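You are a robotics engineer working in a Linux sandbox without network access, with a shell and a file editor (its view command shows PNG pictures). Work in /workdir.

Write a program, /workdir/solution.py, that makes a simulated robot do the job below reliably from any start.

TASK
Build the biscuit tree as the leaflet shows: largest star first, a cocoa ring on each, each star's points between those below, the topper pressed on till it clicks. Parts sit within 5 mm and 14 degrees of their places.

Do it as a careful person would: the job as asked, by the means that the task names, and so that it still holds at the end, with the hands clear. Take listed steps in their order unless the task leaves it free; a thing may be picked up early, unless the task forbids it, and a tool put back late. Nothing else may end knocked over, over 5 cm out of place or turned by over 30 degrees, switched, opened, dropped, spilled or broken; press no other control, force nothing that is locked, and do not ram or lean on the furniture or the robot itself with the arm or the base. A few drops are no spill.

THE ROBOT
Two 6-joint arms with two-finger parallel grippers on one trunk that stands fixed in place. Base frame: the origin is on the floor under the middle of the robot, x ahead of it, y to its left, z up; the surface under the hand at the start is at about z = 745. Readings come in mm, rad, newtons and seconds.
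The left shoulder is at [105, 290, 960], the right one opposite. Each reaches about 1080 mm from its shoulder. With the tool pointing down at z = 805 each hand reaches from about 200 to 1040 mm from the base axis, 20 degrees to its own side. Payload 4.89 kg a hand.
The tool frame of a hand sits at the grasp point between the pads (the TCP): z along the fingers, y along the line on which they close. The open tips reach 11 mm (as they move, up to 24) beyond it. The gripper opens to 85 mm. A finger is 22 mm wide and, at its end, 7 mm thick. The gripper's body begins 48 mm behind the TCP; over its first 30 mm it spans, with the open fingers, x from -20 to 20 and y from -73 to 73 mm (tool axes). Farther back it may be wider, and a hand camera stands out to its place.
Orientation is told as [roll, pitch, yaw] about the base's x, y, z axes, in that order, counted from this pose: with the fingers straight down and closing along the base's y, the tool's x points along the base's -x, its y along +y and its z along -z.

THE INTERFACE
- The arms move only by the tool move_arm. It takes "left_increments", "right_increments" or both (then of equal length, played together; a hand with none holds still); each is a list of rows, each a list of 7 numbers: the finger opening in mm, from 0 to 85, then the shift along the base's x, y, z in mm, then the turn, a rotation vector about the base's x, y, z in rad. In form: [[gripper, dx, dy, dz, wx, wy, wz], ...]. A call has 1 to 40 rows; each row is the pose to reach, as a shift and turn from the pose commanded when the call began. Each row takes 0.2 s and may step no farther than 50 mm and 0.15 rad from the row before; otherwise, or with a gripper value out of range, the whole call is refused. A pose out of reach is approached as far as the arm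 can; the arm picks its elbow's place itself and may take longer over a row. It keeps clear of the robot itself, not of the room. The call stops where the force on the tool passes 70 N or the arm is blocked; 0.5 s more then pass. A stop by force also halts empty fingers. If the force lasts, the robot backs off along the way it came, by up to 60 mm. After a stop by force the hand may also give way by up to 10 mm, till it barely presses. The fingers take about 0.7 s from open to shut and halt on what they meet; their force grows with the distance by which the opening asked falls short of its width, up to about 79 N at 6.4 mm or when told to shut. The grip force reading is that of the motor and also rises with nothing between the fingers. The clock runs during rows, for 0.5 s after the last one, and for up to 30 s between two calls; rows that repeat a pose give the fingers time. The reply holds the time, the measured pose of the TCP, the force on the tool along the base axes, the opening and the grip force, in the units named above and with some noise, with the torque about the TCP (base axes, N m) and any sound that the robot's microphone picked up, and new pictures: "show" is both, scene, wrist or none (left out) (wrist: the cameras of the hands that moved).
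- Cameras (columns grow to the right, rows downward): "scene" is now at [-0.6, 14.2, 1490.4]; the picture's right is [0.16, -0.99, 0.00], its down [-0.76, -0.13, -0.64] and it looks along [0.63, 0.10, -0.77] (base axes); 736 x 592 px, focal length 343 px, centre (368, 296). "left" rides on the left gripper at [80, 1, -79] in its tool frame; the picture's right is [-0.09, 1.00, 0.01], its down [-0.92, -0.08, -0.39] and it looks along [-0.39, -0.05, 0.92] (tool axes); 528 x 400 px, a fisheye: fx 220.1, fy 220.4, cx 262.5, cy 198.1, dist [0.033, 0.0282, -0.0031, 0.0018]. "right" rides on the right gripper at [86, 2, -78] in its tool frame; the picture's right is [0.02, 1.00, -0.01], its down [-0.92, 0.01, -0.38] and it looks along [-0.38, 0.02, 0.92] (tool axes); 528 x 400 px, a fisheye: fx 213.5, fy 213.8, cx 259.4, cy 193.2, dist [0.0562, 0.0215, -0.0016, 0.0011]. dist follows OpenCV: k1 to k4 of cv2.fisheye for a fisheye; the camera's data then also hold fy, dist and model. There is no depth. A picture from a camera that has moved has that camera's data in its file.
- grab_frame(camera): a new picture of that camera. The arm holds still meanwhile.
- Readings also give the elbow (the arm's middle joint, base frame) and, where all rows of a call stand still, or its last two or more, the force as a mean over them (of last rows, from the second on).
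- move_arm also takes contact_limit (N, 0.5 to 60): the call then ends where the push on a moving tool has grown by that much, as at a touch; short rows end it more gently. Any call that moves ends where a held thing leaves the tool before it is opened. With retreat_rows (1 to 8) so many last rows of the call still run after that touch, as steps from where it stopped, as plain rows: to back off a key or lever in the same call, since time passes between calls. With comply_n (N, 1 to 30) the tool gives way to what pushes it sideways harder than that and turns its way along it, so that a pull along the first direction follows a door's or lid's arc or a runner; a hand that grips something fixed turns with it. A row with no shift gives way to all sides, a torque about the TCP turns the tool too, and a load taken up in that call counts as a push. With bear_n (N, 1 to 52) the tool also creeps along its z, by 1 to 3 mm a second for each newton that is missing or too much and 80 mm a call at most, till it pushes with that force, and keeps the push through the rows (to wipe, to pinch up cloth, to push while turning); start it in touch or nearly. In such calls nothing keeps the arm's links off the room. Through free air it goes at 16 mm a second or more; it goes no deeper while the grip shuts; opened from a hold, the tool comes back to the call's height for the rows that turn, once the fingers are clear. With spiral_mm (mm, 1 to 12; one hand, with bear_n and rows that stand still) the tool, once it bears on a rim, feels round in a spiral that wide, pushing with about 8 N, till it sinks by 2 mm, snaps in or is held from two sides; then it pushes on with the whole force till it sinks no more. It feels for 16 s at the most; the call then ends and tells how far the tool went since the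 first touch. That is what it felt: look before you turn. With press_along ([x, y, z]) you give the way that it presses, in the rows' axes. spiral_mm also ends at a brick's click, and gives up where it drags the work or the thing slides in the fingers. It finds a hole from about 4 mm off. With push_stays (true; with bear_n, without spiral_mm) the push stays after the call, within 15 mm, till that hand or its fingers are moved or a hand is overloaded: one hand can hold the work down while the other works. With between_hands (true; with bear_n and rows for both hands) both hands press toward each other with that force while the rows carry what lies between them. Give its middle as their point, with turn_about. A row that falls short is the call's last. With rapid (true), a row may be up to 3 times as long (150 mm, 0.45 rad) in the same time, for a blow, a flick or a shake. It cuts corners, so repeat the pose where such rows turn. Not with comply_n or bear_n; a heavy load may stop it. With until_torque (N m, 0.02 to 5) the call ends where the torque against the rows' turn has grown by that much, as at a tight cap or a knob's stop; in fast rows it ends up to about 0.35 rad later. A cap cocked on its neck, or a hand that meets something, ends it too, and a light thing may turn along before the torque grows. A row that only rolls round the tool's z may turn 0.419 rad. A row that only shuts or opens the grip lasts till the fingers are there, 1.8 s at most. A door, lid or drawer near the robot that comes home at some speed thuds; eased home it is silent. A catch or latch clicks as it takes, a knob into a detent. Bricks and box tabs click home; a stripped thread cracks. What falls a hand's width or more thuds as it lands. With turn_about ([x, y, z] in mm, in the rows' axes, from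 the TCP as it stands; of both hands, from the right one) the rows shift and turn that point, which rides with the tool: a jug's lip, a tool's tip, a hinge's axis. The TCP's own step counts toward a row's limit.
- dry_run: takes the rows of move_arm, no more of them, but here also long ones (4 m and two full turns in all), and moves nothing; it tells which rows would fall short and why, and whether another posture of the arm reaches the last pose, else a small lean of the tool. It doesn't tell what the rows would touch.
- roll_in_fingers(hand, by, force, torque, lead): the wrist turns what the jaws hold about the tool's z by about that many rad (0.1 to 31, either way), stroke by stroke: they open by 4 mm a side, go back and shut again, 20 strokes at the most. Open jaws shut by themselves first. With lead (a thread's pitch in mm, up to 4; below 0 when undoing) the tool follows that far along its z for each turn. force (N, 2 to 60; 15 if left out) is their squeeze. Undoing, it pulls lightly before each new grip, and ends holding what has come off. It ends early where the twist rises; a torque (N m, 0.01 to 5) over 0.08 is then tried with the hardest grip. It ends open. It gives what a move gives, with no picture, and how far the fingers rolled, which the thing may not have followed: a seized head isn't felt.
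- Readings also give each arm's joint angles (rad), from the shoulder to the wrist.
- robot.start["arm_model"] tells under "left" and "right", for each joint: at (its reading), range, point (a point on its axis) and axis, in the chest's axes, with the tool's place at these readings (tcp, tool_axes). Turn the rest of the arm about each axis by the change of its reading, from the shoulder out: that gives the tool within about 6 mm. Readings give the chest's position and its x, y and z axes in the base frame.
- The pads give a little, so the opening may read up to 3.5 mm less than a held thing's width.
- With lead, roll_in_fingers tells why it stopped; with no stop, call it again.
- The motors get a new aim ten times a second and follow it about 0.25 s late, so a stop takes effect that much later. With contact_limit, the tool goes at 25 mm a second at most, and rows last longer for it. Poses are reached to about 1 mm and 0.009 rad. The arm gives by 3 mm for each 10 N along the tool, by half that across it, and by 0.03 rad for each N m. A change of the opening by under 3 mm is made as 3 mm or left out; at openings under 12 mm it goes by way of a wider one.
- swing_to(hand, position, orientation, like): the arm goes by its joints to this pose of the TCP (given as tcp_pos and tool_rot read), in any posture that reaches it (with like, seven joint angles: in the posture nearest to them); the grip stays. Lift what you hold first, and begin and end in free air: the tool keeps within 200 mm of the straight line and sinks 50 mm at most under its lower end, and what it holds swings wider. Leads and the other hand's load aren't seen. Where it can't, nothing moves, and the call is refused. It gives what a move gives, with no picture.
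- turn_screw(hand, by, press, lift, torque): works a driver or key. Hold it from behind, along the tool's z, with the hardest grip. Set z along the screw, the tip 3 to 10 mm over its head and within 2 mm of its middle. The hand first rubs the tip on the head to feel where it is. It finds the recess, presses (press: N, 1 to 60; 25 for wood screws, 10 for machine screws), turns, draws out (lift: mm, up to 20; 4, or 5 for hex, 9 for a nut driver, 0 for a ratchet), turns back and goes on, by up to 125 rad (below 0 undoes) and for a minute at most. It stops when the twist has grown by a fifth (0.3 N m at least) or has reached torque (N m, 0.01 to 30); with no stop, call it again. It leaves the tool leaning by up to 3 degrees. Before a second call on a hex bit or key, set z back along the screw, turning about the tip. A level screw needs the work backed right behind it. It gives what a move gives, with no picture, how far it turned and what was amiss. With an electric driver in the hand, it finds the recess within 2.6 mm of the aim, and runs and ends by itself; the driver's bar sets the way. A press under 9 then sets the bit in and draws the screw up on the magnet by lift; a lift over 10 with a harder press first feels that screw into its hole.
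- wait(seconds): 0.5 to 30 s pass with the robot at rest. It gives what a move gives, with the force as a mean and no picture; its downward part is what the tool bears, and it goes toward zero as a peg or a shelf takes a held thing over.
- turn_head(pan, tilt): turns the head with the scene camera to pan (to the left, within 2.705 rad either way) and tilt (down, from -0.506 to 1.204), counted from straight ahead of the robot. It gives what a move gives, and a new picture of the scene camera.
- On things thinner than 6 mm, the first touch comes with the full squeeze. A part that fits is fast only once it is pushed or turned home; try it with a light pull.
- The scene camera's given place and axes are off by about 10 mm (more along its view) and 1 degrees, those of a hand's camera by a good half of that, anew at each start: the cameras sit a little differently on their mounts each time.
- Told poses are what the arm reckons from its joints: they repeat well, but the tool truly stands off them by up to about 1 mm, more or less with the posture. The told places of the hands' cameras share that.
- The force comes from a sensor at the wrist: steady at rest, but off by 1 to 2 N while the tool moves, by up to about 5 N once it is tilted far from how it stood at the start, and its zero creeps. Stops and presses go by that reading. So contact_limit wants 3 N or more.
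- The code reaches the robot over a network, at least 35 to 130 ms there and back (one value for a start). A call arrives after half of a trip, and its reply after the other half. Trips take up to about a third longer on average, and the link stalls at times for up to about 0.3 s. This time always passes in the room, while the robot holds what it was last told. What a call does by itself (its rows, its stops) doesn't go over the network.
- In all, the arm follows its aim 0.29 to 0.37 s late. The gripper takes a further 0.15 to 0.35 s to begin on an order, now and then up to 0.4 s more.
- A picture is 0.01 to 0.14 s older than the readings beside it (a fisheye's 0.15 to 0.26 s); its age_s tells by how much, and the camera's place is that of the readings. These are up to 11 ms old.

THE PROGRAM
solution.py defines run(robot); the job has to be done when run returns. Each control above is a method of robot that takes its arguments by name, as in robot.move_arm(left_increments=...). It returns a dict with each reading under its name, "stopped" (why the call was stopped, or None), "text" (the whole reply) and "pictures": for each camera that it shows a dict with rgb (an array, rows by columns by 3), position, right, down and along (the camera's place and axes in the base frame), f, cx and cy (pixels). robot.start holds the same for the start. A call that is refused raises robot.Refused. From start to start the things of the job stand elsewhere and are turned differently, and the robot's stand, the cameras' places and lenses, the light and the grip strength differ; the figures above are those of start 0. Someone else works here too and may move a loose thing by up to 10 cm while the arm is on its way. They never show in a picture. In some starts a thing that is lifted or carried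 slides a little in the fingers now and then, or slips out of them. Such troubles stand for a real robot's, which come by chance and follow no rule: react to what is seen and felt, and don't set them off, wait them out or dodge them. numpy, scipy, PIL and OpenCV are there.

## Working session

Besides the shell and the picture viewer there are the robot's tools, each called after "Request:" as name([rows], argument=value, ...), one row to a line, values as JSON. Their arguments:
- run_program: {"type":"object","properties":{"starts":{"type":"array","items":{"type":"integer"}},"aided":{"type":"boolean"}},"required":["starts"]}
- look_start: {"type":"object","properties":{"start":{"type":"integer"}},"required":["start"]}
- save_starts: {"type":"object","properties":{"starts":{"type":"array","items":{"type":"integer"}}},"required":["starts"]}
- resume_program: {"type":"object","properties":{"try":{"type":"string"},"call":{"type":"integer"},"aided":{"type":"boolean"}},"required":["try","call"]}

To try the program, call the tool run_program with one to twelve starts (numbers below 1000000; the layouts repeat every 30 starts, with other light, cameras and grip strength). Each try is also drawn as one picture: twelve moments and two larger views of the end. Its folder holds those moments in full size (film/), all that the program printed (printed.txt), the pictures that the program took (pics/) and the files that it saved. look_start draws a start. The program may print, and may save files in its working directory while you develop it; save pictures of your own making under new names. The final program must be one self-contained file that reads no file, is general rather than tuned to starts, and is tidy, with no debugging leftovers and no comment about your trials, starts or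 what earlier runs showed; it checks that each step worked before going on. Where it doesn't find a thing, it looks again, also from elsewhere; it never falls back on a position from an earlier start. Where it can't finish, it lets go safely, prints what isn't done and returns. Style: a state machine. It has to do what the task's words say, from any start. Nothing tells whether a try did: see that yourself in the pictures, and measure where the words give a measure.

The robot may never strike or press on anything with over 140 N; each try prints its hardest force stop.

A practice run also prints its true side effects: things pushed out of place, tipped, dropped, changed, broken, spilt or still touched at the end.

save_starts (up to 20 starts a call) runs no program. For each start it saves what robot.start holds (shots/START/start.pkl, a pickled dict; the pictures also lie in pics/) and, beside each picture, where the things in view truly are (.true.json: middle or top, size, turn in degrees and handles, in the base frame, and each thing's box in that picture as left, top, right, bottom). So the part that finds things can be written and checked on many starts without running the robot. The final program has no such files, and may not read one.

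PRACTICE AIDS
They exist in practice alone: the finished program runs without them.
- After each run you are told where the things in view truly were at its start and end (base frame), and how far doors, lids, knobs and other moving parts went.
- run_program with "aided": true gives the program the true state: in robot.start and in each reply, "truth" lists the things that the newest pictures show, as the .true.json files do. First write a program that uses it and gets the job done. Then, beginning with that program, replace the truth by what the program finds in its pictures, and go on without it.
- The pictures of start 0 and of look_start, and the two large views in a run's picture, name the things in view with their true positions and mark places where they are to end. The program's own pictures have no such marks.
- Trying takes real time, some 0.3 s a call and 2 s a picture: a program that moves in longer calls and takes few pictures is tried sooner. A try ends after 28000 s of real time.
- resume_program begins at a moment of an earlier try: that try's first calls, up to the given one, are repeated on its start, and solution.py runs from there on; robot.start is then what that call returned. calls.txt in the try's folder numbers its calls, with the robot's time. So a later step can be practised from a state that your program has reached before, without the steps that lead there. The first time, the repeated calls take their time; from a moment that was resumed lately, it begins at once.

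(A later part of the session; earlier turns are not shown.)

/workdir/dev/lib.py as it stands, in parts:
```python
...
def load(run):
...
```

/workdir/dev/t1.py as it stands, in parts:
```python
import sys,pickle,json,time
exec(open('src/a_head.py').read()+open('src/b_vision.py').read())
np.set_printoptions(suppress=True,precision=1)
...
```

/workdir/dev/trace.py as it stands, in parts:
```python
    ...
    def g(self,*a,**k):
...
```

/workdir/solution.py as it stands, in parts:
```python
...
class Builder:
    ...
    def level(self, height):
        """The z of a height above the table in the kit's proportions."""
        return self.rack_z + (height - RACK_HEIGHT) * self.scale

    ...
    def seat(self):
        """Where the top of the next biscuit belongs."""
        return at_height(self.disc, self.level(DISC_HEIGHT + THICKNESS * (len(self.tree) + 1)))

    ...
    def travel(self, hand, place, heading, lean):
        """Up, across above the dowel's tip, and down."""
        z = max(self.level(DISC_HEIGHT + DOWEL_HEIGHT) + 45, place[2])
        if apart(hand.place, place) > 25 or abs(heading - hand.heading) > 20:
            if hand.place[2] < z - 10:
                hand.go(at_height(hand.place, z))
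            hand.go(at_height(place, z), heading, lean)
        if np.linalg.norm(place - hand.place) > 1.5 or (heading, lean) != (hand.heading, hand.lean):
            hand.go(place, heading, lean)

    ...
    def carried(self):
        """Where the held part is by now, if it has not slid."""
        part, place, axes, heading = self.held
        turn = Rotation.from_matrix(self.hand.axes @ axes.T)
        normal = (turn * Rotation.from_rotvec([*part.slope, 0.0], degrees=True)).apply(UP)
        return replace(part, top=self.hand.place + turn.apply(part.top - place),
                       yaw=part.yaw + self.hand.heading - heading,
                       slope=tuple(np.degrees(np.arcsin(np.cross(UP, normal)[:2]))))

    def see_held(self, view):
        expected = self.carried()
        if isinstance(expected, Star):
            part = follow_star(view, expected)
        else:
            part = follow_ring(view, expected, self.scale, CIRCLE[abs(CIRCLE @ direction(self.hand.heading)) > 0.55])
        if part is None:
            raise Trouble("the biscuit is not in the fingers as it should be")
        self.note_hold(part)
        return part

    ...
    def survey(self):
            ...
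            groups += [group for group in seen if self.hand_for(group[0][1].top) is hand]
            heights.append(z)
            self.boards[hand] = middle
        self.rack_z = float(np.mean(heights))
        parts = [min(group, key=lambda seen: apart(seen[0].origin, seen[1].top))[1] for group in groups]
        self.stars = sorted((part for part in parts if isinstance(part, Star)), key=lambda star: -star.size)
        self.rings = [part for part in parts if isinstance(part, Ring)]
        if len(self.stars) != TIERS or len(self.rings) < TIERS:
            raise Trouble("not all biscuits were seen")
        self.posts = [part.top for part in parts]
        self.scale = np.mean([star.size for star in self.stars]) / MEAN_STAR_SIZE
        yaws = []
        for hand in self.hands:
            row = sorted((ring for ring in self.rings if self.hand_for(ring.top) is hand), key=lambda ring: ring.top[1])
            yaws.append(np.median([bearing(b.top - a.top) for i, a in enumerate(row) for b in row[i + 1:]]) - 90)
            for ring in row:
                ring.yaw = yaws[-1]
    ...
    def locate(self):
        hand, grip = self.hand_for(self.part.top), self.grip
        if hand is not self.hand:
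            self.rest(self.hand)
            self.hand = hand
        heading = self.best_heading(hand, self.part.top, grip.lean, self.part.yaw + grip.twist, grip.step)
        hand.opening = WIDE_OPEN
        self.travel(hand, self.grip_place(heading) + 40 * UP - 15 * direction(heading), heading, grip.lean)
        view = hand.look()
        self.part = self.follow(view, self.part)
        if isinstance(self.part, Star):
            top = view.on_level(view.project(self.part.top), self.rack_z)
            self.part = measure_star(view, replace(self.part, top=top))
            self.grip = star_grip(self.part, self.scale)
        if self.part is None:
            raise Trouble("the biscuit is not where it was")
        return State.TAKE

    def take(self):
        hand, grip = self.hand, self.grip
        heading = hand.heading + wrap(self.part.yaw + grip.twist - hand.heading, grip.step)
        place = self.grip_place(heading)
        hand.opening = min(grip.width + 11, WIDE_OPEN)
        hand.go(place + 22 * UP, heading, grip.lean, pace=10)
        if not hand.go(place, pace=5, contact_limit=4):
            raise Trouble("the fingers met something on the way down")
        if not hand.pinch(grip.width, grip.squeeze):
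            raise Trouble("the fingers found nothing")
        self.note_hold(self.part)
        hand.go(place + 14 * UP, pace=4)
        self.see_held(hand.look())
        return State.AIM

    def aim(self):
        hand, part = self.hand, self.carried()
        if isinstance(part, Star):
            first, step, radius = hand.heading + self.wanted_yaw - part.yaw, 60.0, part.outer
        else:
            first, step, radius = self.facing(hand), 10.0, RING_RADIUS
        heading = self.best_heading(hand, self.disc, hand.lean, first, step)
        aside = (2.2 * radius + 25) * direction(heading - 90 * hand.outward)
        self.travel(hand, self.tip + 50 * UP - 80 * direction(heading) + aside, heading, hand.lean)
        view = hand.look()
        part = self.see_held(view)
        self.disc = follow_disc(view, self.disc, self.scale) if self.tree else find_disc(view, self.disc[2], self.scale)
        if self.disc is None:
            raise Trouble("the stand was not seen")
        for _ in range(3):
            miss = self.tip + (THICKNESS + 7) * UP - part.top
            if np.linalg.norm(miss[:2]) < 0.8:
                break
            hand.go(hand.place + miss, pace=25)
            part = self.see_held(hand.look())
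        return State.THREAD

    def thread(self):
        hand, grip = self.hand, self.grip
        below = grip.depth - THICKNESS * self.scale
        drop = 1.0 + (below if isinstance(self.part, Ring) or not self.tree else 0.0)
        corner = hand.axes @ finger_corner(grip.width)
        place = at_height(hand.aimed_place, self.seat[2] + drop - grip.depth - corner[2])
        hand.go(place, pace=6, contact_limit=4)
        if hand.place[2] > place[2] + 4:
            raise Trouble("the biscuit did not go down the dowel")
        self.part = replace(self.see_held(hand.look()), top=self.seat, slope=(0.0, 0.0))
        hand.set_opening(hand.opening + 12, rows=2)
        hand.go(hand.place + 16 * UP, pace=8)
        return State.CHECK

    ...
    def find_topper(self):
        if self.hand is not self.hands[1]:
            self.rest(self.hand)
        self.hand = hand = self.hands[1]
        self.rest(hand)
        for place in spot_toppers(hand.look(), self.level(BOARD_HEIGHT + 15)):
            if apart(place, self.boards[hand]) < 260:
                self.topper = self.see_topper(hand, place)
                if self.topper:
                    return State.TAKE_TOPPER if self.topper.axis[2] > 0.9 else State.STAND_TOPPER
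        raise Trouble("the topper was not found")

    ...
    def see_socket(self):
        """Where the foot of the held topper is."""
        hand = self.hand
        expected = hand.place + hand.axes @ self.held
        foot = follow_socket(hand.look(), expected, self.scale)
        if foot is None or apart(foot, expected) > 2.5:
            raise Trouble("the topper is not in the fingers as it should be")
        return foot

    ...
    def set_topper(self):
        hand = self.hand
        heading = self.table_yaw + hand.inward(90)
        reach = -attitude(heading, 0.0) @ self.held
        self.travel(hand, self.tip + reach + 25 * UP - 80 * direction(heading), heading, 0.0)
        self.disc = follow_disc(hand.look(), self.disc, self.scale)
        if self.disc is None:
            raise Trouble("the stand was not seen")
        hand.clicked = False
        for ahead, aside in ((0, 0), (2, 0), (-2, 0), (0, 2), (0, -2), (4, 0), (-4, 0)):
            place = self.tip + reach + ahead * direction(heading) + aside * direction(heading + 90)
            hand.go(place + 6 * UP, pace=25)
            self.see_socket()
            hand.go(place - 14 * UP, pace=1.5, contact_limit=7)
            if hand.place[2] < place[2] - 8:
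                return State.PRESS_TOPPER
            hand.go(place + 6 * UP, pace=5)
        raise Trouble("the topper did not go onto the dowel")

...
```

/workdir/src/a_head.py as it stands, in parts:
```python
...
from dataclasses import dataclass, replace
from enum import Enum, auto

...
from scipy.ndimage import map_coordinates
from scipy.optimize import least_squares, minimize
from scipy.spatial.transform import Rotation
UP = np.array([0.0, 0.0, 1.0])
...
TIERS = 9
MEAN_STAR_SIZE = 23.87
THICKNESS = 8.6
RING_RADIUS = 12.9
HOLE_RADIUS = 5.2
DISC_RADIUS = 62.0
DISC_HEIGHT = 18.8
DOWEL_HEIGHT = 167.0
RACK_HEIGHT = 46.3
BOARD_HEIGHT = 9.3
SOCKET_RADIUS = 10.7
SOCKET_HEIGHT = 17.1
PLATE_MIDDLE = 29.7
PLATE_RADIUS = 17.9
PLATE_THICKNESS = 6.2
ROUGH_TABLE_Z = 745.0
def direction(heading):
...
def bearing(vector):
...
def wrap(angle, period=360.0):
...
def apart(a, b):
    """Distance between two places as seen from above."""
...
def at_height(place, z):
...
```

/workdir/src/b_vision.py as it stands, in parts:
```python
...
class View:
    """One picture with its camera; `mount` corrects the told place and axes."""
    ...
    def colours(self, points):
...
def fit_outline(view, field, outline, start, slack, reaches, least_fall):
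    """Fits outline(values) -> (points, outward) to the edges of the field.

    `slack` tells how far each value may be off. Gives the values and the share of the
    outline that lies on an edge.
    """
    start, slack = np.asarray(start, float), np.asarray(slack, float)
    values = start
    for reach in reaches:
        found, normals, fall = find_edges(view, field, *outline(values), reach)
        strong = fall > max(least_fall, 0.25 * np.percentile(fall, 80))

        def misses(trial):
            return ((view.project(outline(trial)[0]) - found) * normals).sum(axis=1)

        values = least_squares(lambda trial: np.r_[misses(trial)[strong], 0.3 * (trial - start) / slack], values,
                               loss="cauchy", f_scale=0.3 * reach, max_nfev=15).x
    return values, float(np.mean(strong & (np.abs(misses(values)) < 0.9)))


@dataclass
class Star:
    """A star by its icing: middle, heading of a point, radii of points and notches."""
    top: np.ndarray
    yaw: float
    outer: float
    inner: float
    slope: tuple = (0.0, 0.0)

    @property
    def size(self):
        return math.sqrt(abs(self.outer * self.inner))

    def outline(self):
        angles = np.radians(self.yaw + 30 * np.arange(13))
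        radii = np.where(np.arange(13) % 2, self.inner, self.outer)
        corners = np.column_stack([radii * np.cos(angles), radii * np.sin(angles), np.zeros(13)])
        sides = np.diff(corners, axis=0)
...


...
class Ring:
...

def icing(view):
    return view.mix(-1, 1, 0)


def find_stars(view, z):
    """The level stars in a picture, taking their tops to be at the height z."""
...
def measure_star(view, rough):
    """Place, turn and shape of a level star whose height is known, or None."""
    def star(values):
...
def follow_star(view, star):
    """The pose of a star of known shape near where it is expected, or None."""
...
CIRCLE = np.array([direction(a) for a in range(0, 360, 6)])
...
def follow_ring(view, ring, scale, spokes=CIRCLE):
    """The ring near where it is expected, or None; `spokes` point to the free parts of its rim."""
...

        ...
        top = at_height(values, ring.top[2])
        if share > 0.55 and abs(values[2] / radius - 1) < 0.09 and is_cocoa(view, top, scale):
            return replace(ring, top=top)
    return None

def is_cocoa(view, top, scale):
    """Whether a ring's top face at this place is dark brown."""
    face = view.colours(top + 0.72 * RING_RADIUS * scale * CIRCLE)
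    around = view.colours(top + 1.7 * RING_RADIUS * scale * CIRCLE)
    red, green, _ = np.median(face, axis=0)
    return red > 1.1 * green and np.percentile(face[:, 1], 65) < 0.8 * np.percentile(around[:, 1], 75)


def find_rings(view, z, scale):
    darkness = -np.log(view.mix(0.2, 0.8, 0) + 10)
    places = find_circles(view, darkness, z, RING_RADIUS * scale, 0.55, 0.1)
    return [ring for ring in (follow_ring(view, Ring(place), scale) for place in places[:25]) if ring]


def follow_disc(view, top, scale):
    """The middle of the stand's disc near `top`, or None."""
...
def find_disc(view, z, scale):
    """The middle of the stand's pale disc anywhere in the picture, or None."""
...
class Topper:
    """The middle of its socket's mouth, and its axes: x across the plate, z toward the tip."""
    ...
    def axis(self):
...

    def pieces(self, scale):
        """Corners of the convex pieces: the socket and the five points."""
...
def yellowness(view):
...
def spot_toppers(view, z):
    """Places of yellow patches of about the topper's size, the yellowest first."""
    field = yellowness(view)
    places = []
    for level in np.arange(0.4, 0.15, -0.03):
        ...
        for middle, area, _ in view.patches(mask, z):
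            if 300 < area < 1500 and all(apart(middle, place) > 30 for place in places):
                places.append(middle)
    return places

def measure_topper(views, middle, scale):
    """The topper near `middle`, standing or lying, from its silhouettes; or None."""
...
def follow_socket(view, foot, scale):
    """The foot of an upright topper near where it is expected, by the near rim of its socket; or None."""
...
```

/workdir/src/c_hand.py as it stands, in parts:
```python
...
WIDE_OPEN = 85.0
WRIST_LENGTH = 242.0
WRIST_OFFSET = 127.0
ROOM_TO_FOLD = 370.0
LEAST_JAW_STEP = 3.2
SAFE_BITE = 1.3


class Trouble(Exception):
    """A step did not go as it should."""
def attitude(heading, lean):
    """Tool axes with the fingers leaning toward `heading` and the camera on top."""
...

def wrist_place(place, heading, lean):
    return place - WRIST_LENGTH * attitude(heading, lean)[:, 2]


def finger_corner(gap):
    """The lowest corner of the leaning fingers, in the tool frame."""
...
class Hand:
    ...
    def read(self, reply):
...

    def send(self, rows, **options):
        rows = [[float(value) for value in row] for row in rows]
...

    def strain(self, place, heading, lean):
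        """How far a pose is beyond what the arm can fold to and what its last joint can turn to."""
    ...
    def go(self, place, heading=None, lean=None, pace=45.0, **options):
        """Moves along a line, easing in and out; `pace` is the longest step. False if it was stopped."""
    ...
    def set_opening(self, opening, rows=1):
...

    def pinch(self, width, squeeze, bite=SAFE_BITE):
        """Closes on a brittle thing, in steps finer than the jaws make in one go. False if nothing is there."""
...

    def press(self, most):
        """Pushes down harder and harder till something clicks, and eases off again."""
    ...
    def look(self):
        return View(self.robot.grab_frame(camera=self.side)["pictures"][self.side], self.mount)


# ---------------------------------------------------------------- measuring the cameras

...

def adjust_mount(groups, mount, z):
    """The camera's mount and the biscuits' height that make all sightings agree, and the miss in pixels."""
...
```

```bash
cd /workdir && python3 - <<'E'
p='src/a_head.py'; s=open(p).read()
s=s.replace('THICKNESS = 8.6\n','THICKNESS = 8.45\n').replace('HOLE_RADIUS = 5.2\n','').replace('least_squares, minimize','least_squares').replace('DISC_HEIGHT = 18.8','DISC_HEIGHT = 18.9').replace('SOCKET_HEIGHT = 17.1\n','SOCKET_HEIGHT = 17.1\nSOCKET_DEPTH = 13.5\n')
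open(p,'w').write(s)
p='src/b_vision.py'; s=open(p).read()
s=s.replace('@dataclass\nclass Star','@dataclass(eq=False)\nclass Star').replace('@dataclass\nclass Ring','@dataclass(eq=False)\nclass Ring')
s=s.replace('''def icing(view):''','''@dataclass(eq=False)
class Spot:
    """A yellow patch that may be the topper."""
    top: np.ndarray


def lay(view, part, z):
    """The part that looks the same in this view but has its top at the height z."""
    share = (z - view.origin[2]) / (part.top[2] - view.origin[2])
    sizes = {"outer": share * part.outer, "inner": share * part.inner} if isinstance(part, Star) else {}
    return replace(part, top=view.origin + share * (part.top - view.origin), **sizes)


def icing(view):''')
a=s.index('def is_cocoa'); b=s.index('def find_rings')
s=s[:a]+'''def is_cocoa(view, top, scale):
    """Whether the face round a biscuit's hole is brown."""
    red, green, _ = np.median(view.colours(top + 0.72 * RING_RADIUS * scale * CIRCLE), axis=0)
    return red > 1.08 * green


def is_dark(view, top, scale):
    """Whether a ring's face at this place is darker than what lies around it."""
    face, around = (view.colours(top + share * RING_RADIUS * scale * CIRCLE)[:, 1] for share in (0.72, 1.7))
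    return np.percentile(face, 65) < 0.8 * np.percentile(around, 85)


'''+s[b:]
s=s.replace('''        if share > 0.55 and abs(values[2] / radius - 1) < 0.09 and is_cocoa(view, top, scale):
''','''        fits = share > 0.55 and abs(values[2] / radius - 1) < 0.09
        if fits and is_cocoa(view, top, scale) and is_dark(view, top, scale):
''')
s=s.replace('''    """Places of yellow patches of about the topper's size, the yellowest first."""
    field = yellowness(view)
    places = []''','''    """Yellow patches of about the topper's size, the yellowest first."""
    field = yellowness(view)
    spots = []''').replace('''all(apart(middle, place) > 30 for place in places):
                places.append(middle)
    return places''','''all(apart(middle, spot.top) > 30 for spot in spots):
                spots.append(Spot(middle))
    return spots''')
s=s.replace('''    def pieces(self, scale):''','''    @property
    def yaw(self):
        return bearing(self.turn.apply([1, 0, 0]))

    def pieces(self, scale):''')
open(p,'w').write(s)

p='src/c_hand.py'; s=open(p).read()
s=s.replace('''def wrist_place(place, heading, lean):
    return place - WRIST_LENGTH * attitude(heading, lean)[:, 2]


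''','')
a=s.index('    def strain'); b=s.index('    def go(')
s=s[:a]+'''    def posture(self, place, heading, lean):
        """Where the forearm would end, and a measure of how far the pose strains the arm's limits."""
        along = attitude(heading, lean)[:, 2]
        wrist = place - WRIST_LENGTH * along
        radius = max(apart(wrist, self.foot), WRIST_OFFSET)
        swing = bearing(wrist - self.foot) + self.outward * math.degrees(math.asin(WRIST_OFFSET / radius))
        across = direction(swing + 90)
        link = np.cross(along, across)
        forearm = wrist - WRIST_LINK * link / np.linalg.norm(link) + self.outward * WRIST_OFFSET * across
        folded = ROOM_TO_FOLD - radius
        stretched = 5 * (np.linalg.norm(forearm - self.foot) - ARM_REACH)
        twisted = 20 * (abs(heading - swing - 180) - MOST_ROLL)
        return forearm, sum(max(0.0, excess) for excess in (folded, stretched, twisted))

'''+s[b:]
a=s.index('    def pinch'); b=s.index('    def press(')
s=s[:a]+'''    def pinch(self, width, margin, squeeze, bite):
        """Closes on a brittle thing in steps finer than the jaws make in one go. False if nothing is there.

        It starts `margin` wider than `width`, and ends at the grip force `squeeze` or
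        where the jaws are asked for `bite` less than they read.
        """
        opening = width + margin
        for _ in range(25):
            self.set_opening(opening + bite + LEAST_JAW_STEP)
            self.set_opening(opening, rows=3)
            if self.stopped:
                continue
            if self.squeeze >= squeeze or (self.holds and self.gap - opening > bite):
                return True
            if self.gap < width - margin - 2:
                break
            opening = np.clip(self.gap - bite + 0.3, opening - 0.6, opening - 0.12)
        return False

'''+s[b:]
s=s.replace('''    def send(self''','''    @property
    def holds(self):
        return self.squeeze > 0.6

    def send(self''')
s=s.replace('SAFE_BITE = 1.3\n','').replace('ROOM_TO_FOLD = 370.0','WRIST_LINK = 100.0\nARM_REACH = 785.0\nMOST_ROLL = 163.0\nROOM_TO_FOLD = 370.0')
a=s.index('# ---------------------------------------------------------------- measuring'); b=s.index('def adjust_mount')
tail=s[b:]; s=s[:a].rstrip()+'\n'
open(p,'w').write(s)
open('src/bb_views.py','w').write('''

# ---------------------------------------------------------------- seeing from several places

def find_biscuits(view, z, scale=1.0):
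    return find_stars(view, z) + find_rings(view, z, scale)


def group_sightings(views, find):
    """Lists of (view, part) that show the same part, the steepest sighting first."""
    groups = []
    for view in views:
        for part in find(view):
            if apart(part.top, view.origin) > 1.3 * (view.origin[2] - part.top[2]):
                continue
            same = [group for group in groups
                    if type(group[0][1]) is type(part) and apart(group[0][1].top, part.top) < 28]
            if same:
                same[0].append((view, part))
            else:
                groups.append([(view, part)])
    return [sorted(group, key=lambda seen: apart(seen[0].origin, seen[1].top))
            for group in groups if len({view for view, _ in group}) > 1]


def triangulate(group):
    """The point nearest to the lines of sight of a group of sightings."""
    rays = [(part.top - view.origin) / np.linalg.norm(part.top - view.origin) for view, part in group]
    across = [np.eye(3) - np.outer(ray, ray) for ray in rays]
    return np.linalg.solve(sum(across), sum(plane @ view.origin for plane, (view, _) in zip(across, group)))


'''+tail)
E
cat > src/d_grips.py <<'E'


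# ---------------------------------------------------------------- grips

USUAL_LEAN = 38.0
FLANK_LEAN = 44.0
FLAT_LEAN = 54.0
CAMERA_HEADROOM = 112.0
BISCUIT_BITE = 1.0
TOPPER_PINCH = {"margin": 1.5, "squeeze": 9.0, "bite": 3.0}


@dataclass
class Grip:
    """How a biscuit is taken.

    The hand heads `twist` from the biscuit's yaw, give or take whole steps. The fingers'
    corner goes `back` behind its middle, `aside` to the left and `below` under its bottom.
    The jaws span `width`, give or take `margin`, and hold with the grip force `squeeze`.
    """
    twist: float
    step: float
    lean: float
    width: float
    below: float
    back: float = 0.0
    aside: float = 0.0
    margin: float = 1.5
    squeeze: float = 1.5


def star_grips(star, scale):
    """By two points near the star's middle; if the jaws can't span them, by a flank and the next point."""
    reach, blunt = 1.84 * star.size - 8.6 * scale, 2.55 * scale
    for spread, margin in ((90, 4.5), (60, 2.0)):
        back, across, _ = direction(spread)
        width = 2 * (reach * across + blunt * back)
        if width < 72:
            return [Grip(spread, 60.0, USUAL_LEAN, width, 3.0, reach * back, margin=margin)]
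    notch = star.inner * direction(30)
    taper = bearing([star.outer - notch[0], notch[1]])
    flank = direction(taper) @ [blunt, reach, 0]
    point, back = direction(30 + taper) @ [reach, blunt, 0], direction(30 + taper) @ [-blunt, reach, 0]
    return [Grip(-side * taper, 60.0, FLANK_LEAN, point + flank, 3.5, back + 1, side * (point - flank) / 2, squeeze=1.8)
            for side in (1, -1)]


def ring_grips(scale, dowel_left):
    """Leaning further where the dowel would otherwise meet the camera."""
    lean = FLAT_LEAN if dowel_left > CAMERA_HEADROOM else USUAL_LEAN
    return [Grip(22.5, 45.0, lean, 2 * RING_RADIUS * scale - 0.4, 1.0)]


def underside(place, heading, lean, gap):
    """Points on the lower side of the fingers and of the gripper's body."""
    fingers = [[-11, side * (gap / 2 + out), z] for side in (1, -1) for out, z in ((4, finger_corner(gap)[2]), (12, -15))]
    body = [[x, share * half, z] for x, half, z in ((-20, 65, -48), (-52, 37, -75), (-45, 25, -100), (-45, 25, -130))
            for share in np.linspace(-1, 1, 5)]
    return place + np.array(fingers + body) @ attitude(heading, lean).T
E
cat > src/e_build.py <<'E'


# ---------------------------------------------------------------- the job

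ROOM_ON_LEFT = 640.0
MOST_PRESS = 34.0
MOST_SETBACKS = 6


class State(Enum):
    FIND_STAND = auto()
    SURVEY = auto()
    CHOOSE = auto()
    LOCATE = auto()
    TAKE = auto()
    AIM = auto()
    THREAD = auto()
    CHECK = auto()
    FIND_TOPPER = auto()
    STAND_TOPPER = auto()
    TAKE_TOPPER = auto()
    SET_TOPPER = auto()
    PRESS_TOPPER = auto()
    RECOVER = auto()
    PUT_BACK = auto()
    INSPECT = auto()
    SEARCH = auto()
    FINISH = auto()
    END = auto()


class Builder:
    """The state machine. Each state is the method of the same name and returns the next state."""

    def __init__(self, robot):
        self.robot = robot
        self.hands = [Hand(robot, "left"), Hand(robot, "right")]
        self.hand = self.hands[0]
        self.scale = 1.0
        self.rack_z = ROUGH_TABLE_Z + RACK_HEIGHT
        self.table_middle, self.table_yaw = None, 0.0
        self.disc = None
        self.boards, self.posts = {}, []
        self.shapes, self.loose = [], []
        self.stacked = 0
        self.topper, self.topper_home = None, False
        self.part = self.grip = self.held = self.taken_at = None
        self.setbacks, self.failed_headings = 0, []

    def run(self):
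        state = State.FIND_STAND
        while state is not State.END:
            try:
                state = getattr(self, state.name.lower())()
            except (Trouble, self.robot.Refused) as trouble:
                print(f"{state.name}: {trouble}")
                self.setbacks += 1
                if state is State.FINISH:
                    state = State.END
                else:
                    state = State.RECOVER if self.setbacks <= MOST_SETBACKS else State.FINISH

    # ---- heights and places

    def level(self, height):
        """The z of a height above the table in the kit's proportions."""
        return self.rack_z + (height - RACK_HEIGHT) * self.scale

    def nearest_level(self, z, heights):
        nearest = min((self.level(height) for height in heights), key=lambda level: abs(level - z))
        return nearest if abs(nearest - z) < 5 else z

    @property
    def tip(self):
        return at_height(self.disc, self.level(DISC_HEIGHT + DOWEL_HEIGHT))

    @property
    def travel_z(self):
        return self.level(DISC_HEIGHT + DOWEL_HEIGHT) + 45

    @property
    def seat(self):
        """Where the top of the next biscuit belongs."""
        return at_height(self.disc, self.level(DISC_HEIGHT + THICKNESS * (self.stacked + 1)))

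    @property
    def wanted_yaw(self):
        return self.table_yaw + 30.0 * (self.stacked // 2)

    def facing(self, hand):
        return self.table_yaw + hand.inward(85)

    def hand_for(self, place):
        return self.hands[0 if (place - self.table_middle) @ direction(self.table_yaw + 90) > 0 else 1]

    # ---- moving about

    def past_wall(self, forearm):
        """How much too near the forearm is to the wall at the table's left end."""
        return max(0.0, (forearm - self.table_middle) @ direction(self.table_yaw + 90) - ROOM_ON_LEFT)

    def awkwardness(self, place, heading, lean):
        """Least where the hand faces the stand and the arm has room."""
        forearm, strain = self.hand.posture(at_height(place, self.travel_z) - 15 * direction(heading), heading, lean)
        failures = sum(abs(heading - failed) < 15 for failed in self.failed_headings)
        return abs(heading - self.facing(self.hand)) + strain + 3 * self.past_wall(forearm) + 40 * failures

    def best_heading(self, place, lean, first, step):
        """The least awkward of the headings `first` + n * `step`."""
        return min(np.arange(first % step, 360, step), key=lambda heading: self.awkwardness(place, heading, lean))

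    def crowding(self, points):
        """How deep the points reach into what stands around the chosen part."""
        things = [(post, 8.0) for post in self.posts] + [(self.seat, DISC_RADIUS), (self.tip, 30.0)]
        things += [(part.top, part.outer + 4 if isinstance(part, Star) else RING_RADIUS) for part in self.loose]
        return sum(max(0.0, min(radius + 10 - apart(point, top), top[2] + 4 - point[2]))
                   for top, radius in things if np.linalg.norm(at_height(top, self.part.top[2]) - self.part.top) > 6
                   for point in points)

    def travel(self, hand, place, heading, lean):
        """Up, across above the dowel's tip, and down."""
        z = max(self.travel_z, place[2])
        if apart(hand.place, place) > 25 or abs(heading - hand.heading) > 20:
            if hand.place[2] < z - 10:
                hand.go(at_height(hand.aimed_place, z))
            hand.go(at_height(place, z), heading, lean)
        if np.linalg.norm(place - hand.place) > 1.5 or (heading, lean) != (hand.heading, hand.lean):
            hand.go(place, heading, lean)

    def rest(self, hand):
        hand.opening = WIDE_OPEN
        self.travel(hand, at_height(self.boards[hand], self.travel_z + 15), hand.inward(100), 25.0)

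    def work_with(self, hand):
        if hand is not self.hand:
            self.rest(self.hand)
            self.hand = hand
        return hand

    # ---- looking

    def look_around(self, hand, middle, poses):
        """Pictures of a place from poses given as (turn inward, lean, height over the racks)."""
        views = []
        for turn, lean, height in poses:
            heading = hand.inward(turn)
            place = at_height(middle, self.rack_z + height) - (30 + lean) * direction(heading)
            place[1] -= self.past_wall(hand.posture(place, heading, lean)[0])
            hand.go(place, heading, lean)
            views.append(hand.look())
        return views

    def scan(self, hand):
        """Pictures of a hand's half of the table, from other places after each setback."""
        self.rest(self.work_with(hand))
        middle = 0.75 * self.boards[hand] + 0.25 * self.table_middle
        middle += 25 * min(self.setbacks, 3) * direction(137 * self.setbacks)
        return self.look_around(hand, middle, ((100, 30, 190), (160, 5, 190), (40, 5, 190)))

    def see_stand(self, view):
        disc = follow_disc(view, self.disc, self.scale)
        if disc is None or apart(disc, self.disc) > 3:
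            disc = find_disc(view, self.disc[2], self.scale)
        if disc is None:
            raise Trouble("the stand was not seen")
        self.disc = disc

    def see_topper(self, middle):
        hand = self.hand
        heading = self.table_yaw + hand.inward(105 + 12 * self.setbacks)
        self.travel(hand, middle + 70 * UP - 35 * direction(heading), heading, 40.0)
        views = [hand.look()]
        hand.go(middle + 70 * UP - 5 * direction(heading), lean=0.0)
        views.append(hand.look())
        near = [spot for spot in spot_toppers(views[0], middle[2]) if apart(spot.top, middle) < 35]
        return measure_topper(views, near[0].top, self.scale) if near else None

    # ---- the part in the hand

    def close_on(self, width, **pinch):
        hand = self.hand
        if not hand.pinch(width, **pinch):
            raise Trouble("the fingers found nothing")
        self.taken_at = (hand.aimed_place, hand.heading, hand.lean)

    def let_go(self):
        self.hand.set_opening(self.hand.opening + 13, rows=2)
        self.taken_at = None

    def reach_down(self, place):
        if not self.hand.go(place, pace=5, contact_limit=4):
            raise Trouble("the fingers met something on the way down")

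    def feel_down(self, place, width):
        """Touches what a part lies on, then rises so far that the fingers can close to `width`."""
        hand = self.hand
        hand.go(place - 14 * UP, pace=1.5, contact_limit=4)
        if hand.place[2] > place[2] + 3:
            raise Trouble("the fingers met something on the way down")
        growth = hand.axes @ (finger_corner(hand.opening) - finger_corner(width))
        hand.go(hand.place + (growth[2] + 1.0) * UP)

    def note_hold(self, part):
        self.held = (part, self.hand.place, self.hand.axes, self.hand.heading)

    def carried(self):
        """Where the held part is by now, if it has not slid."""
        part, place, axes, heading = self.held
        turn = Rotation.from_matrix(self.hand.axes @ axes.T)
        normal = (turn * Rotation.from_rotvec([*part.slope, 0.0], degrees=True)).apply(UP)
        return replace(part, top=self.hand.place + turn.apply(part.top - place),
                       yaw=part.yaw + self.hand.heading - heading,
                       slope=tuple(np.degrees(np.arcsin(np.cross(UP, normal)[:2]))))

    def see_held(self, view):
        expected = self.carried()
        if isinstance(expected, Star):
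            part = follow_star(view, expected)
        else:
            part = follow_ring(view, expected, self.scale, CIRCLE[abs(CIRCLE @ direction(self.hand.heading)) > 0.55])
        if part is None:
            raise Trouble("the biscuit is not in the fingers as it should be")
        self.note_hold(part)
        return part

    def see_socket(self, offset):
        """The foot of the held topper in the tool frame, where `offset` is expected."""
        hand = self.hand
        expected = hand.place + hand.axes @ offset
        foot = follow_socket(hand.look(), expected, self.scale)
        if foot is None or apart(foot, expected) > 2.5:
            raise Trouble("the topper is not in the fingers as it should be")
        return hand.axes.T @ (foot - hand.place)

    # ---- states: getting to know the table

    def find_stand(self):
        if self.setbacks:
            for hand in self.hands:
                ahead = hand.foot + [400 + 30 * self.setbacks, -130 * hand.outward, 0]
                self.travel(hand, at_height(ahead, self.travel_z + 70), hand.inward(110), 35.0)
        views = [hand.look() for hand in self.hands] + [View(self.robot.grab_frame(camera="scene")["pictures"]["scene"])]
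        for view in views:
            self.disc = self.table_middle = find_disc(view, self.level(DISC_HEIGHT), self.scale)
            if self.disc is not None:
                return State.SURVEY
        raise Trouble("the stand was not seen")

    def survey_board(self, hand):
        """Measures a hand's camera on the biscuits of its board. Gives them and their height."""
        views = [hand.look()]
        tops = [part.top for part in find_biscuits(views[0], self.rack_z) if self.hand_for(part.top) is hand]
        if len(tops) < 4:
            raise Trouble(f"the {hand.side} board was not seen")
        self.boards[hand] = np.mean(tops, axis=0)
        middle = self.boards[hand] + 20 * min(self.setbacks, 1) * direction(137 * self.setbacks)
        poses = ((125, 48, 110), (125, 5, 160), (45, 10, 150), (95, 45, 110), (100, 25, 190))
        views += self.look_around(hand, middle, poses)
        mount, z = hand.mount, self.rack_z
        for _ in range(2):
            groups = group_sightings([View(view.picture, mount) for view in views], partial(find_biscuits, z=z))
            if len(groups) < 4:
                raise Trouble(f"the {hand.side} board was not seen")
            mount, z, miss = adjust_mount(groups, mount, z)
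        if miss > 0.6:
            raise Trouble(f"the pictures of the {hand.side} board do not agree")
        hand.mount = mount
        return [group[0][1] for group in groups
                if self.hand_for(group[0][1].top) is hand and abs(triangulate(group)[2] - z) < 8], z

    def survey(self):
        for hand in self.hands:
            beside = self.disc + [-30, 330 * hand.outward, 0]
            self.travel(hand, at_height(beside, self.rack_z + 250), hand.inward(160), 5.0)
        (left, left_z), (right, right_z) = (self.survey_board(hand) for hand in self.hands)
        stars = sorted((part for part in left + right if isinstance(part, Star)), key=lambda star: -star.size)
        rows = [sorted((part for part in parts if isinstance(part, Ring)), key=lambda ring: ring.top[1])
                for parts in (left, right)]
        if len(stars) != TIERS or min(len(row) for row in rows) < 3:
            raise Trouble("not all biscuits were seen")
        for row in rows:
            yaw = np.median([bearing(b.top - a.top) for a, b in combinations(row, 2)]) - 90
            for ring in row:
                ring.yaw = yaw
        self.table_yaw = np.mean([row[0].yaw for row in rows])
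        self.shapes, self.loose = stars, left + right
        self.posts = [part.top for part in self.loose]
        self.rack_z = (left_z + right_z) / 2
        self.scale = np.mean([star.size for star in stars]) / MEAN_STAR_SIZE
        self.disc = at_height(self.disc, self.level(DISC_HEIGHT))
        self.setbacks, self.failed_headings = 0, []
        return State.CHOOSE

    # ---- states: one biscuit

    def choose(self):
        if self.stacked == 2 * TIERS:
            return State.FIND_TOPPER
        if self.stacked % 2:
            fitting = sorted((part for part in self.loose if isinstance(part, Ring)),
                             key=lambda ring: apart(ring.top, self.disc) + 20 * abs(ring.top[2] - self.rack_z))
        else:
            fitting = [part for part in self.loose if isinstance(part, Star) and self.tier(part) == self.stacked // 2]
        if not fitting:
            raise Trouble("the next biscuit was not found")
        self.part = fitting[0]
        self.loose.remove(self.part)
        return State.LOCATE

    def tier(self, star):
        return int(np.argmin([abs(shape.size - star.size) for shape in self.shapes]))

    def grips(self):
        """The ways to take the chosen part; where it lies flat the fingers stay above its bottom."""
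        if isinstance(self.part, Star):
            grips = star_grips(self.part, self.scale)
        else:
            grips = ring_grips(self.scale, self.tip[2] - self.seat[2])
        on_post = abs(self.part.top[2] - self.rack_z) < 4 and apart(self.part.top, self.disc) > DISC_RADIUS
        on_ring = self.stacked and apart(self.part.top, self.disc) < 6
        return grips if on_post or on_ring else [replace(grip, below=-1.0) for grip in grips]

    def grip_place(self, grip, heading):
        corner = self.part.top - grip.back * direction(heading) + grip.aside * direction(heading + 90)
        corner[2] -= THICKNESS * self.scale + grip.below
        return corner - attitude(heading, grip.lean) @ finger_corner(grip.width)

    def ways_to_grip(self):
        return [(grip, heading) for grip in self.grips()
                for heading in np.arange((self.part.yaw + grip.twist) % grip.step, 360, grip.step)]

    def grip_cost(self, way):
        grip, heading = way
        pose = (self.grip_place(grip, heading), heading, grip.lean)
        return self.awkwardness(*pose) + 10 * self.crowding(underside(*pose, grip.width + 11))

    def locate(self):
        hand = self.work_with(self.hand_for(self.part.top))
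        grip, heading = min(self.ways_to_grip(), key=self.grip_cost)
        rise = 40 + max(0.0, self.rack_z - self.part.top[2])
        hand.opening = WIDE_OPEN
        self.travel(hand, self.grip_place(grip, heading) + rise * UP - 15 * direction(heading), heading, grip.lean)
        view = hand.look()
        if isinstance(self.part, Ring):
            part = follow_ring(view, self.part, self.scale)
        else:
            part = follow_star(view, self.part)
            part = part and measure_star(view, replace(self.part, top=lay(view, part, self.part.top[2]).top, yaw=part.yaw))
        if part is None or (isinstance(part, Star) and self.tier(part) != self.stacked // 2):
            raise Trouble("the biscuit is not where it was")
        self.part = part
        return State.TAKE

    def take(self):
        hand = self.hand
        self.grip, heading = min(self.ways_to_grip(), key=lambda way: self.grip_cost(way) + abs(way[1] - hand.heading))
        grip, place = self.grip, self.grip_place(self.grip, heading)
        above = place + (22 + max(0.0, self.rack_z - self.part.top[2])) * UP
        hand.opening = min(grip.width + 11, WIDE_OPEN)
        hand.go(above, heading, grip.lean, pace=10)
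        if grip.below > 0:
            self.reach_down(place)
        else:
            self.feel_down(place, grip.width)
        self.close_on(grip.width, margin=grip.margin, squeeze=grip.squeeze, bite=BISCUIT_BITE)
        self.note_hold(self.part)
        hand.go(hand.aimed_place + 14 * UP, pace=4)
        self.see_held(hand.look())
        return State.AIM

    def aim(self):
        hand, part = self.hand, self.carried()
        if isinstance(part, Star):
            first, step, radius = hand.heading + self.wanted_yaw - part.yaw, 60.0, part.outer
        else:
            first, step, radius = self.facing(hand), 10.0, RING_RADIUS
        heading = self.best_heading(self.disc, hand.lean, first, step)
        aside = (2.2 * radius + 25) * direction(heading - 90 * hand.outward)
        self.travel(hand, self.tip + 50 * UP - 80 * direction(heading) + aside, heading, hand.lean)
        view = hand.look()
        part = self.see_held(view)
        self.see_stand(view)
        for _ in range(5):
            miss = self.tip + (THICKNESS + 7) * UP - part.top
            twist = wrap(self.wanted_yaw - part.yaw, 60) if isinstance(part, Star) else 0.0
            if np.linalg.norm(miss[:2]) < 0.8 and abs(twist) < 2:
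                return State.THREAD
            hand.go(hand.place + miss, hand.heading + twist, pace=25)
            part = self.see_held(hand.look())
        raise Trouble("the biscuit does not stay over the dowel")

    def thread(self):
        hand, grip = self.hand, self.grip
        rests_on_fingers_level = isinstance(self.part, Ring) or not self.stacked
        below = min(grip.below, 0.0) if rests_on_fingers_level else grip.below
        corner_z = self.seat[2] - THICKNESS * self.scale - below + 1.0
        place = at_height(hand.aimed_place, corner_z - (hand.axes @ finger_corner(grip.width))[2])
        hand.go(place, pace=6, contact_limit=4)
        if hand.place[2] > place[2] + 5:
            raise Trouble("the biscuit did not go down the dowel")
        self.let_go()
        hand.go(hand.place + 16 * UP, pace=8)
        hand.opening = WIDE_OPEN
        hand.go(self.checking_place(hand.heading), pace=15)
        return State.CHECK

    def checking_place(self, heading):
        return self.seat + 58 * UP - 50 * direction(heading)

    def check(self):
        view = self.hand.look()
        if self.stacked % 2:
            if not is_cocoa(view, self.seat, self.scale):
                return State.SEARCH
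        else:
            shape = replace(self.shapes[self.stacked // 2], top=self.seat)
            found = (follow_star(view, replace(shape, yaw=self.wanted_yaw + turn)) for turn in (0, 15, -15, 30))
            self.part = next((star for star in found if star and apart(star.top, self.seat) < 5), None)
            if self.part is None or is_cocoa(view, self.seat, self.scale):
                return State.SEARCH
            if abs(wrap(self.part.yaw - self.wanted_yaw, 60)) > 6 and self.setbacks < MOST_SETBACKS:
                self.setbacks += 1
                self.part = replace(shape, yaw=self.part.yaw)
                return State.LOCATE
        self.stacked += 1
        self.setbacks, self.failed_headings = 0, []
        return State.CHOOSE

    # ---- states: the topper

    def find_topper(self):
        for hand in reversed(self.hands):
            views = self.scan(hand)
            for z, reach in ((self.level(BOARD_HEIGHT + 15), 700), (self.tip[2] + 8, 15)):
                for group in group_sightings(views, partial(spot_toppers, z=z)):
                    middle = triangulate(group)
                    if abs(middle[2] - z) > 25 or apart(middle, self.disc) > reach:
                        continue
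                    self.topper = self.see_topper(at_height(middle, z))
                    if self.topper and z > self.tip[2]:
                        return State.PRESS_TOPPER
                    if self.topper:
                        return State.TAKE_TOPPER if self.topper.axis[2] > 0.9 else State.STAND_TOPPER
        raise Trouble("the topper was not found")

    def free_spot(self, behind):
        """A place on the hand's board with no post near it or under the low hand behind it."""
        posts = [post for post in self.posts if self.hand_for(post) is self.hand]
        hull = cv2.convexHull(np.float32(posts)[:, :2].copy())

        def room(spot):
            points = [spot + reach * behind for reach in (0, 60, 110, 150)]
            return min(min(cv2.pointPolygonTest(hull, tuple(point[:2]), True) + 45,
                           *(apart(point, post) for post in posts)) for point in points)

        steps = range(-150, 151, 10)
        return max((self.boards[self.hand] + [x, y, 0] for x in steps for y in steps), key=room)

    def stand_topper(self):
        """Takes the lying topper by its side points, tips it upright and sets it on the board."""
        hand, topper = self.hand, self.topper
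        points = topper.foot + (PLATE_MIDDLE + 0.31 * PLATE_RADIUS) * self.scale * topper.axis
        width = 1.95 * PLATE_RADIUS * self.scale
        inward = self.table_yaw + hand.inward(90)
        tip_heading = bearing(topper.axis)
        if abs(wrap(tip_heading - hand.inward(125))) < 90:
            heading, lean, last_heading, last_lean = tip_heading % 360, -32.0, inward, 63.0
        else:
            heading, lean, last_heading, last_lean = (tip_heading + 180) % 360, 45.0, (inward + 180) % 360, -50.0
        place = points - attitude(heading, lean) @ (finger_corner(width) * [np.sign(lean), 1, 1])
        hand.opening = width + 12
        self.travel(hand, place + 45 * UP, heading, lean)
        self.feel_down(place, width)
        self.close_on(width, **TOPPER_PINCH)
        offset = hand.axes.T @ (topper.foot - hand.place)
        hand.go(hand.place + 70 * UP, pace=20)
        spot = at_height(self.free_spot(-direction(inward)), self.level(BOARD_HEIGHT))
        place = spot - attitude(last_heading, last_lean) @ offset
        if apart(hand.place, self.boards[hand]) > 180:
            self.travel(hand, place + 75 * UP, last_heading, 0.0)
        hand.go(place + 75 * UP, last_heading, 0.0)
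        hand.go(place + 45 * UP, last_heading, last_lean)
        hand.go(place - 5 * UP, pace=1.5, contact_limit=4)
        self.let_go()
        hand.go(hand.place + 60 * UP, pace=12)
        hand.opening = WIDE_OPEN
        self.topper = self.see_topper(spot + 15 * UP)
        if self.topper is None or self.topper.axis[2] < 0.9:
            raise Trouble("the topper does not stand")
        return State.TAKE_TOPPER

    def take_topper(self):
        hand, topper = self.hand, self.topper
        foot = at_height(topper.foot + 21 * topper.axis, self.nearest_level(topper.foot[2], (0, BOARD_HEIGHT)))
        heading = self.best_heading(foot, 0.0, topper.yaw, 180.0)
        width = 2 * SOCKET_RADIUS * self.scale
        reach = (finger_corner(width)[2] + 5) * UP
        hand.opening = width + 18
        self.travel(hand, foot + reach + 50 * UP, heading, 0.0)
        if all(apart(spot.top, foot) > 10 for spot in spot_toppers(hand.look(), foot[2] + 20)):
            raise Trouble("the topper is not where it was")
        self.reach_down(foot + reach)
        self.close_on(width, **TOPPER_PINCH)
        self.held = self.see_socket(hand.axes.T @ (foot - hand.place) * [1, 0, 1])
        hand.go(hand.aimed_place + 20 * UP, pace=8)
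        return State.SET_TOPPER

    def set_topper(self):
        """Lowers the socket over the dowel's tip, trying a little to each side if it meets the rim."""
        hand = self.hand
        heading = self.table_yaw + hand.inward(90)
        reach = -attitude(heading, 0.0) @ self.held
        self.travel(hand, self.tip + reach + 25 * UP - 80 * direction(heading), heading, 0.0)
        self.see_stand(hand.look())
        hand.clicked = False
        for ahead, aside in ((0, 0), (2, 0), (-2, 0), (0, 2), (0, -2), (4, 0), (-4, 0)):
            tip = self.tip + ahead * direction(heading) + aside * direction(heading + 90)
            hand.go(tip + reach + 6 * UP, pace=25)
            self.see_socket(self.held)
            hand.go(tip + reach - SOCKET_DEPTH * UP, pace=1.5, contact_limit=7)
            if hand.place[2] < (tip + reach)[2] - 8:
                self.let_go()
                self.topper = Topper(tip - SOCKET_DEPTH * UP, Rotation.from_euler("z", heading, degrees=True))
                return State.PRESS_TOPPER
            hand.go(tip + reach + 6 * UP, pace=5)
        raise Trouble("the topper did not go onto the dowel")

    def press_topper(self):
        """Presses on the socket's shoulders with a finger on each side of the plate."""
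        hand = self.hand
        gap = PLATE_THICKNESS + 3.5
        shoulders = self.tip[2] + (SOCKET_HEIGHT - SOCKET_DEPTH) * self.scale
        place = at_height(self.topper.foot, shoulders + finger_corner(gap)[2])
        self.travel(hand, place + 8 * UP, self.best_heading(place, 0.0, self.topper.yaw, 180.0), 0.0)
        if not hand.clicked:
            hand.set_opening(gap, rows=2)
            if hand.go(place - 5 * UP, pace=1.5, contact_limit=4) and not hand.clicked:
                raise Trouble("the topper is not on the dowel")
            hand.press(MOST_PRESS)
            hand.go(hand.place + 4 * UP)
            hand.set_opening(45.0, rows=2)
        hand.go(hand.place + 50 * UP, pace=12)
        self.topper_home = hand.clicked
        return State.FINISH

    # ---- states: when something went wrong

    def recover(self):
        if not self.shapes:
            return State.FIND_STAND
        hand = self.hand
        hand.read(self.robot.wait(seconds=1.0))
        if self.taken_at and hand.holds:
            return State.AIM if self.stacked < 2 * TIERS and self.setbacks % 2 else State.PUT_BACK
        if not self.taken_at:
            self.failed_headings.append(hand.heading)
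        self.let_go()
        hand.go(at_height(hand.place, max(hand.place[2], self.travel_z + 15)), pace=25)
        return State.INSPECT if self.stacked < 2 * TIERS else State.FIND_TOPPER

    def put_back(self):
        hand = self.hand
        place, heading, lean = self.taken_at
        hand.go(at_height(hand.place, self.travel_z + 15))
        self.travel(hand, place + 45 * UP, heading, lean)
        hand.go(place, pace=3, contact_limit=4)
        self.let_go()
        return State.RECOVER

    def inspect(self):
        """Goes to look whether the lost biscuit has slid down the dowel."""
        hand = self.hand
        heading = self.facing(hand)
        hand.opening = WIDE_OPEN
        self.travel(hand, self.tip + 50 * UP - 80 * direction(heading), heading, FLANK_LEAN)
        self.see_stand(hand.look())
        self.travel(hand, self.checking_place(heading), heading, FLANK_LEAN)
        return State.CHECK

    def search(self):
        """Takes stock of the loose biscuits, be they on a post, on a board or on the table."""
        self.loose = []
        heights = (RACK_HEIGHT, DISC_HEIGHT + THICKNESS, BOARD_HEIGHT + THICKNESS, THICKNESS)
        for hand in sorted(self.hands, key=lambda other: other is not self.hand):
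            views = self.scan(hand)
            for level in map(self.level, heights):
                for group in group_sightings(views, partial(find_biscuits, z=level, scale=self.scale)):
                    z = triangulate(group)[2]
                    part = lay(*group[0], self.nearest_level(z, heights))
                    known = any(apart(part.top, other.top) < 15 for other in self.loose)
                    if abs(z - level) < 10 and apart(part.top, self.disc) > 15 and not known:
                        self.loose.append(replace(part, yaw=self.table_yaw) if isinstance(part, Ring) else part)
        return State.CHOOSE

    def finish(self):
        if self.topper_home:
            print("The tree is built and the topper has clicked.")
        else:
            print(f"Not done: {2 * TIERS - self.stacked} biscuits are not on the tree, and the topper has not clicked.")
        if self.taken_at and self.hand.holds:
            self.put_back()
        if self.hand in self.boards:
            self.hand.go(at_height(self.hand.place, max(self.hand.place[2], self.travel_z + 15)), pace=25)
            self.rest(self.hand)
        return State.END


def run(robot):
    Builder(robot).run()
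E
sed -i 's/^from enum import Enum, auto/from enum import Enum, auto\nfrom functools import partial\nfrom itertools import combinations/' src/a_head.py
cat > dev/t11.py <<'E'
exec(open('/workdir/dev/lib.py').read()); exec(open('/workdir/dev/kin.py').read())
class R: pass
sizes=[32.3,30,27.8,25.8,23.7,21.8,19.8,17.8,15.9]
for k in range(12):
    r=R(); r.start=s=pickle.load(open(f'shots/{k}/start.pkl','rb')); T=json.load(open(f'shots/{k}/pics/000_scene.true.json'))['things']
    C=np.array([t['centre'] for t in T],float)+[0,0,4.2]; b=Builder(r); b.rack_z=C[0,2]
    b.table_yaw=(bearing(C[1]-C[7])+bearing(C[9]-C[15]))/2-90
    b.disc=b.table_middle=find_disc(View(s['pictures']['left']),b.level(DISC_HEIGHT),1.0); b.posts=list(C)
    parts=[Star(c,0,sizes[i//2]*(1.5-.02*i/2),sizes[i//2]/(1.5-.02*i/2)) if i%2==0 else Ring(c,b.table_yaw) for i,c in enumerate(C)]
    row=[]
    for i,p in enumerate(parts):
        b.part=p; b.loose=[q for q in parts if q is not p]; b.hand=b.hand_for(p.top); b.stacked=i if i%2==0 else (1 if i in(5,7,9,11) else 9); w=np.zeros(4); hs=[]
        for y in (range(0,60,6) if i%2==0 else [p.yaw]):
            p.yaw=y; g,h=min(b.ways_to_grip(),key=b.grip_cost); pl=b.grip_place(g,h); hs.append(h)
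            f,st=b.hand.posture(at_height(pl,b.travel_z)-15*direction(h),h,g.lean)
            w=np.maximum(w,[st,b.past_wall(f),b.crowding(underside(pl,h,g.lean,g.width+11)),abs(h-b.facing(b.hand))])
        if w[:3].max()>8 or w[3]>95: row.append('%d:%s h%d-%d'%(i,w[:3].astype(int),min(hs),max(hs)))
    print(k,' '.join(row))
E
python3 dev/t11.py | tr -s ' '
```

```text
0 0:[0 9 0] h280-313
1 2:[ 0 13 0] h285-320
2 1:[31 0 0] h305-305 4:[0 8 0] h320-357 10:[26 16 0] h216-330
3 
4 2:[ 0 11 0] h285-320
5 
6 2:[ 0 40 0] h315-350 10:[ 2 10 0] h228-342
7 
8 0:[25 0 0] h250-283 7:[21 0 0] h252-252
9 
10 0:[ 0 11 0] h292-325
11 
```

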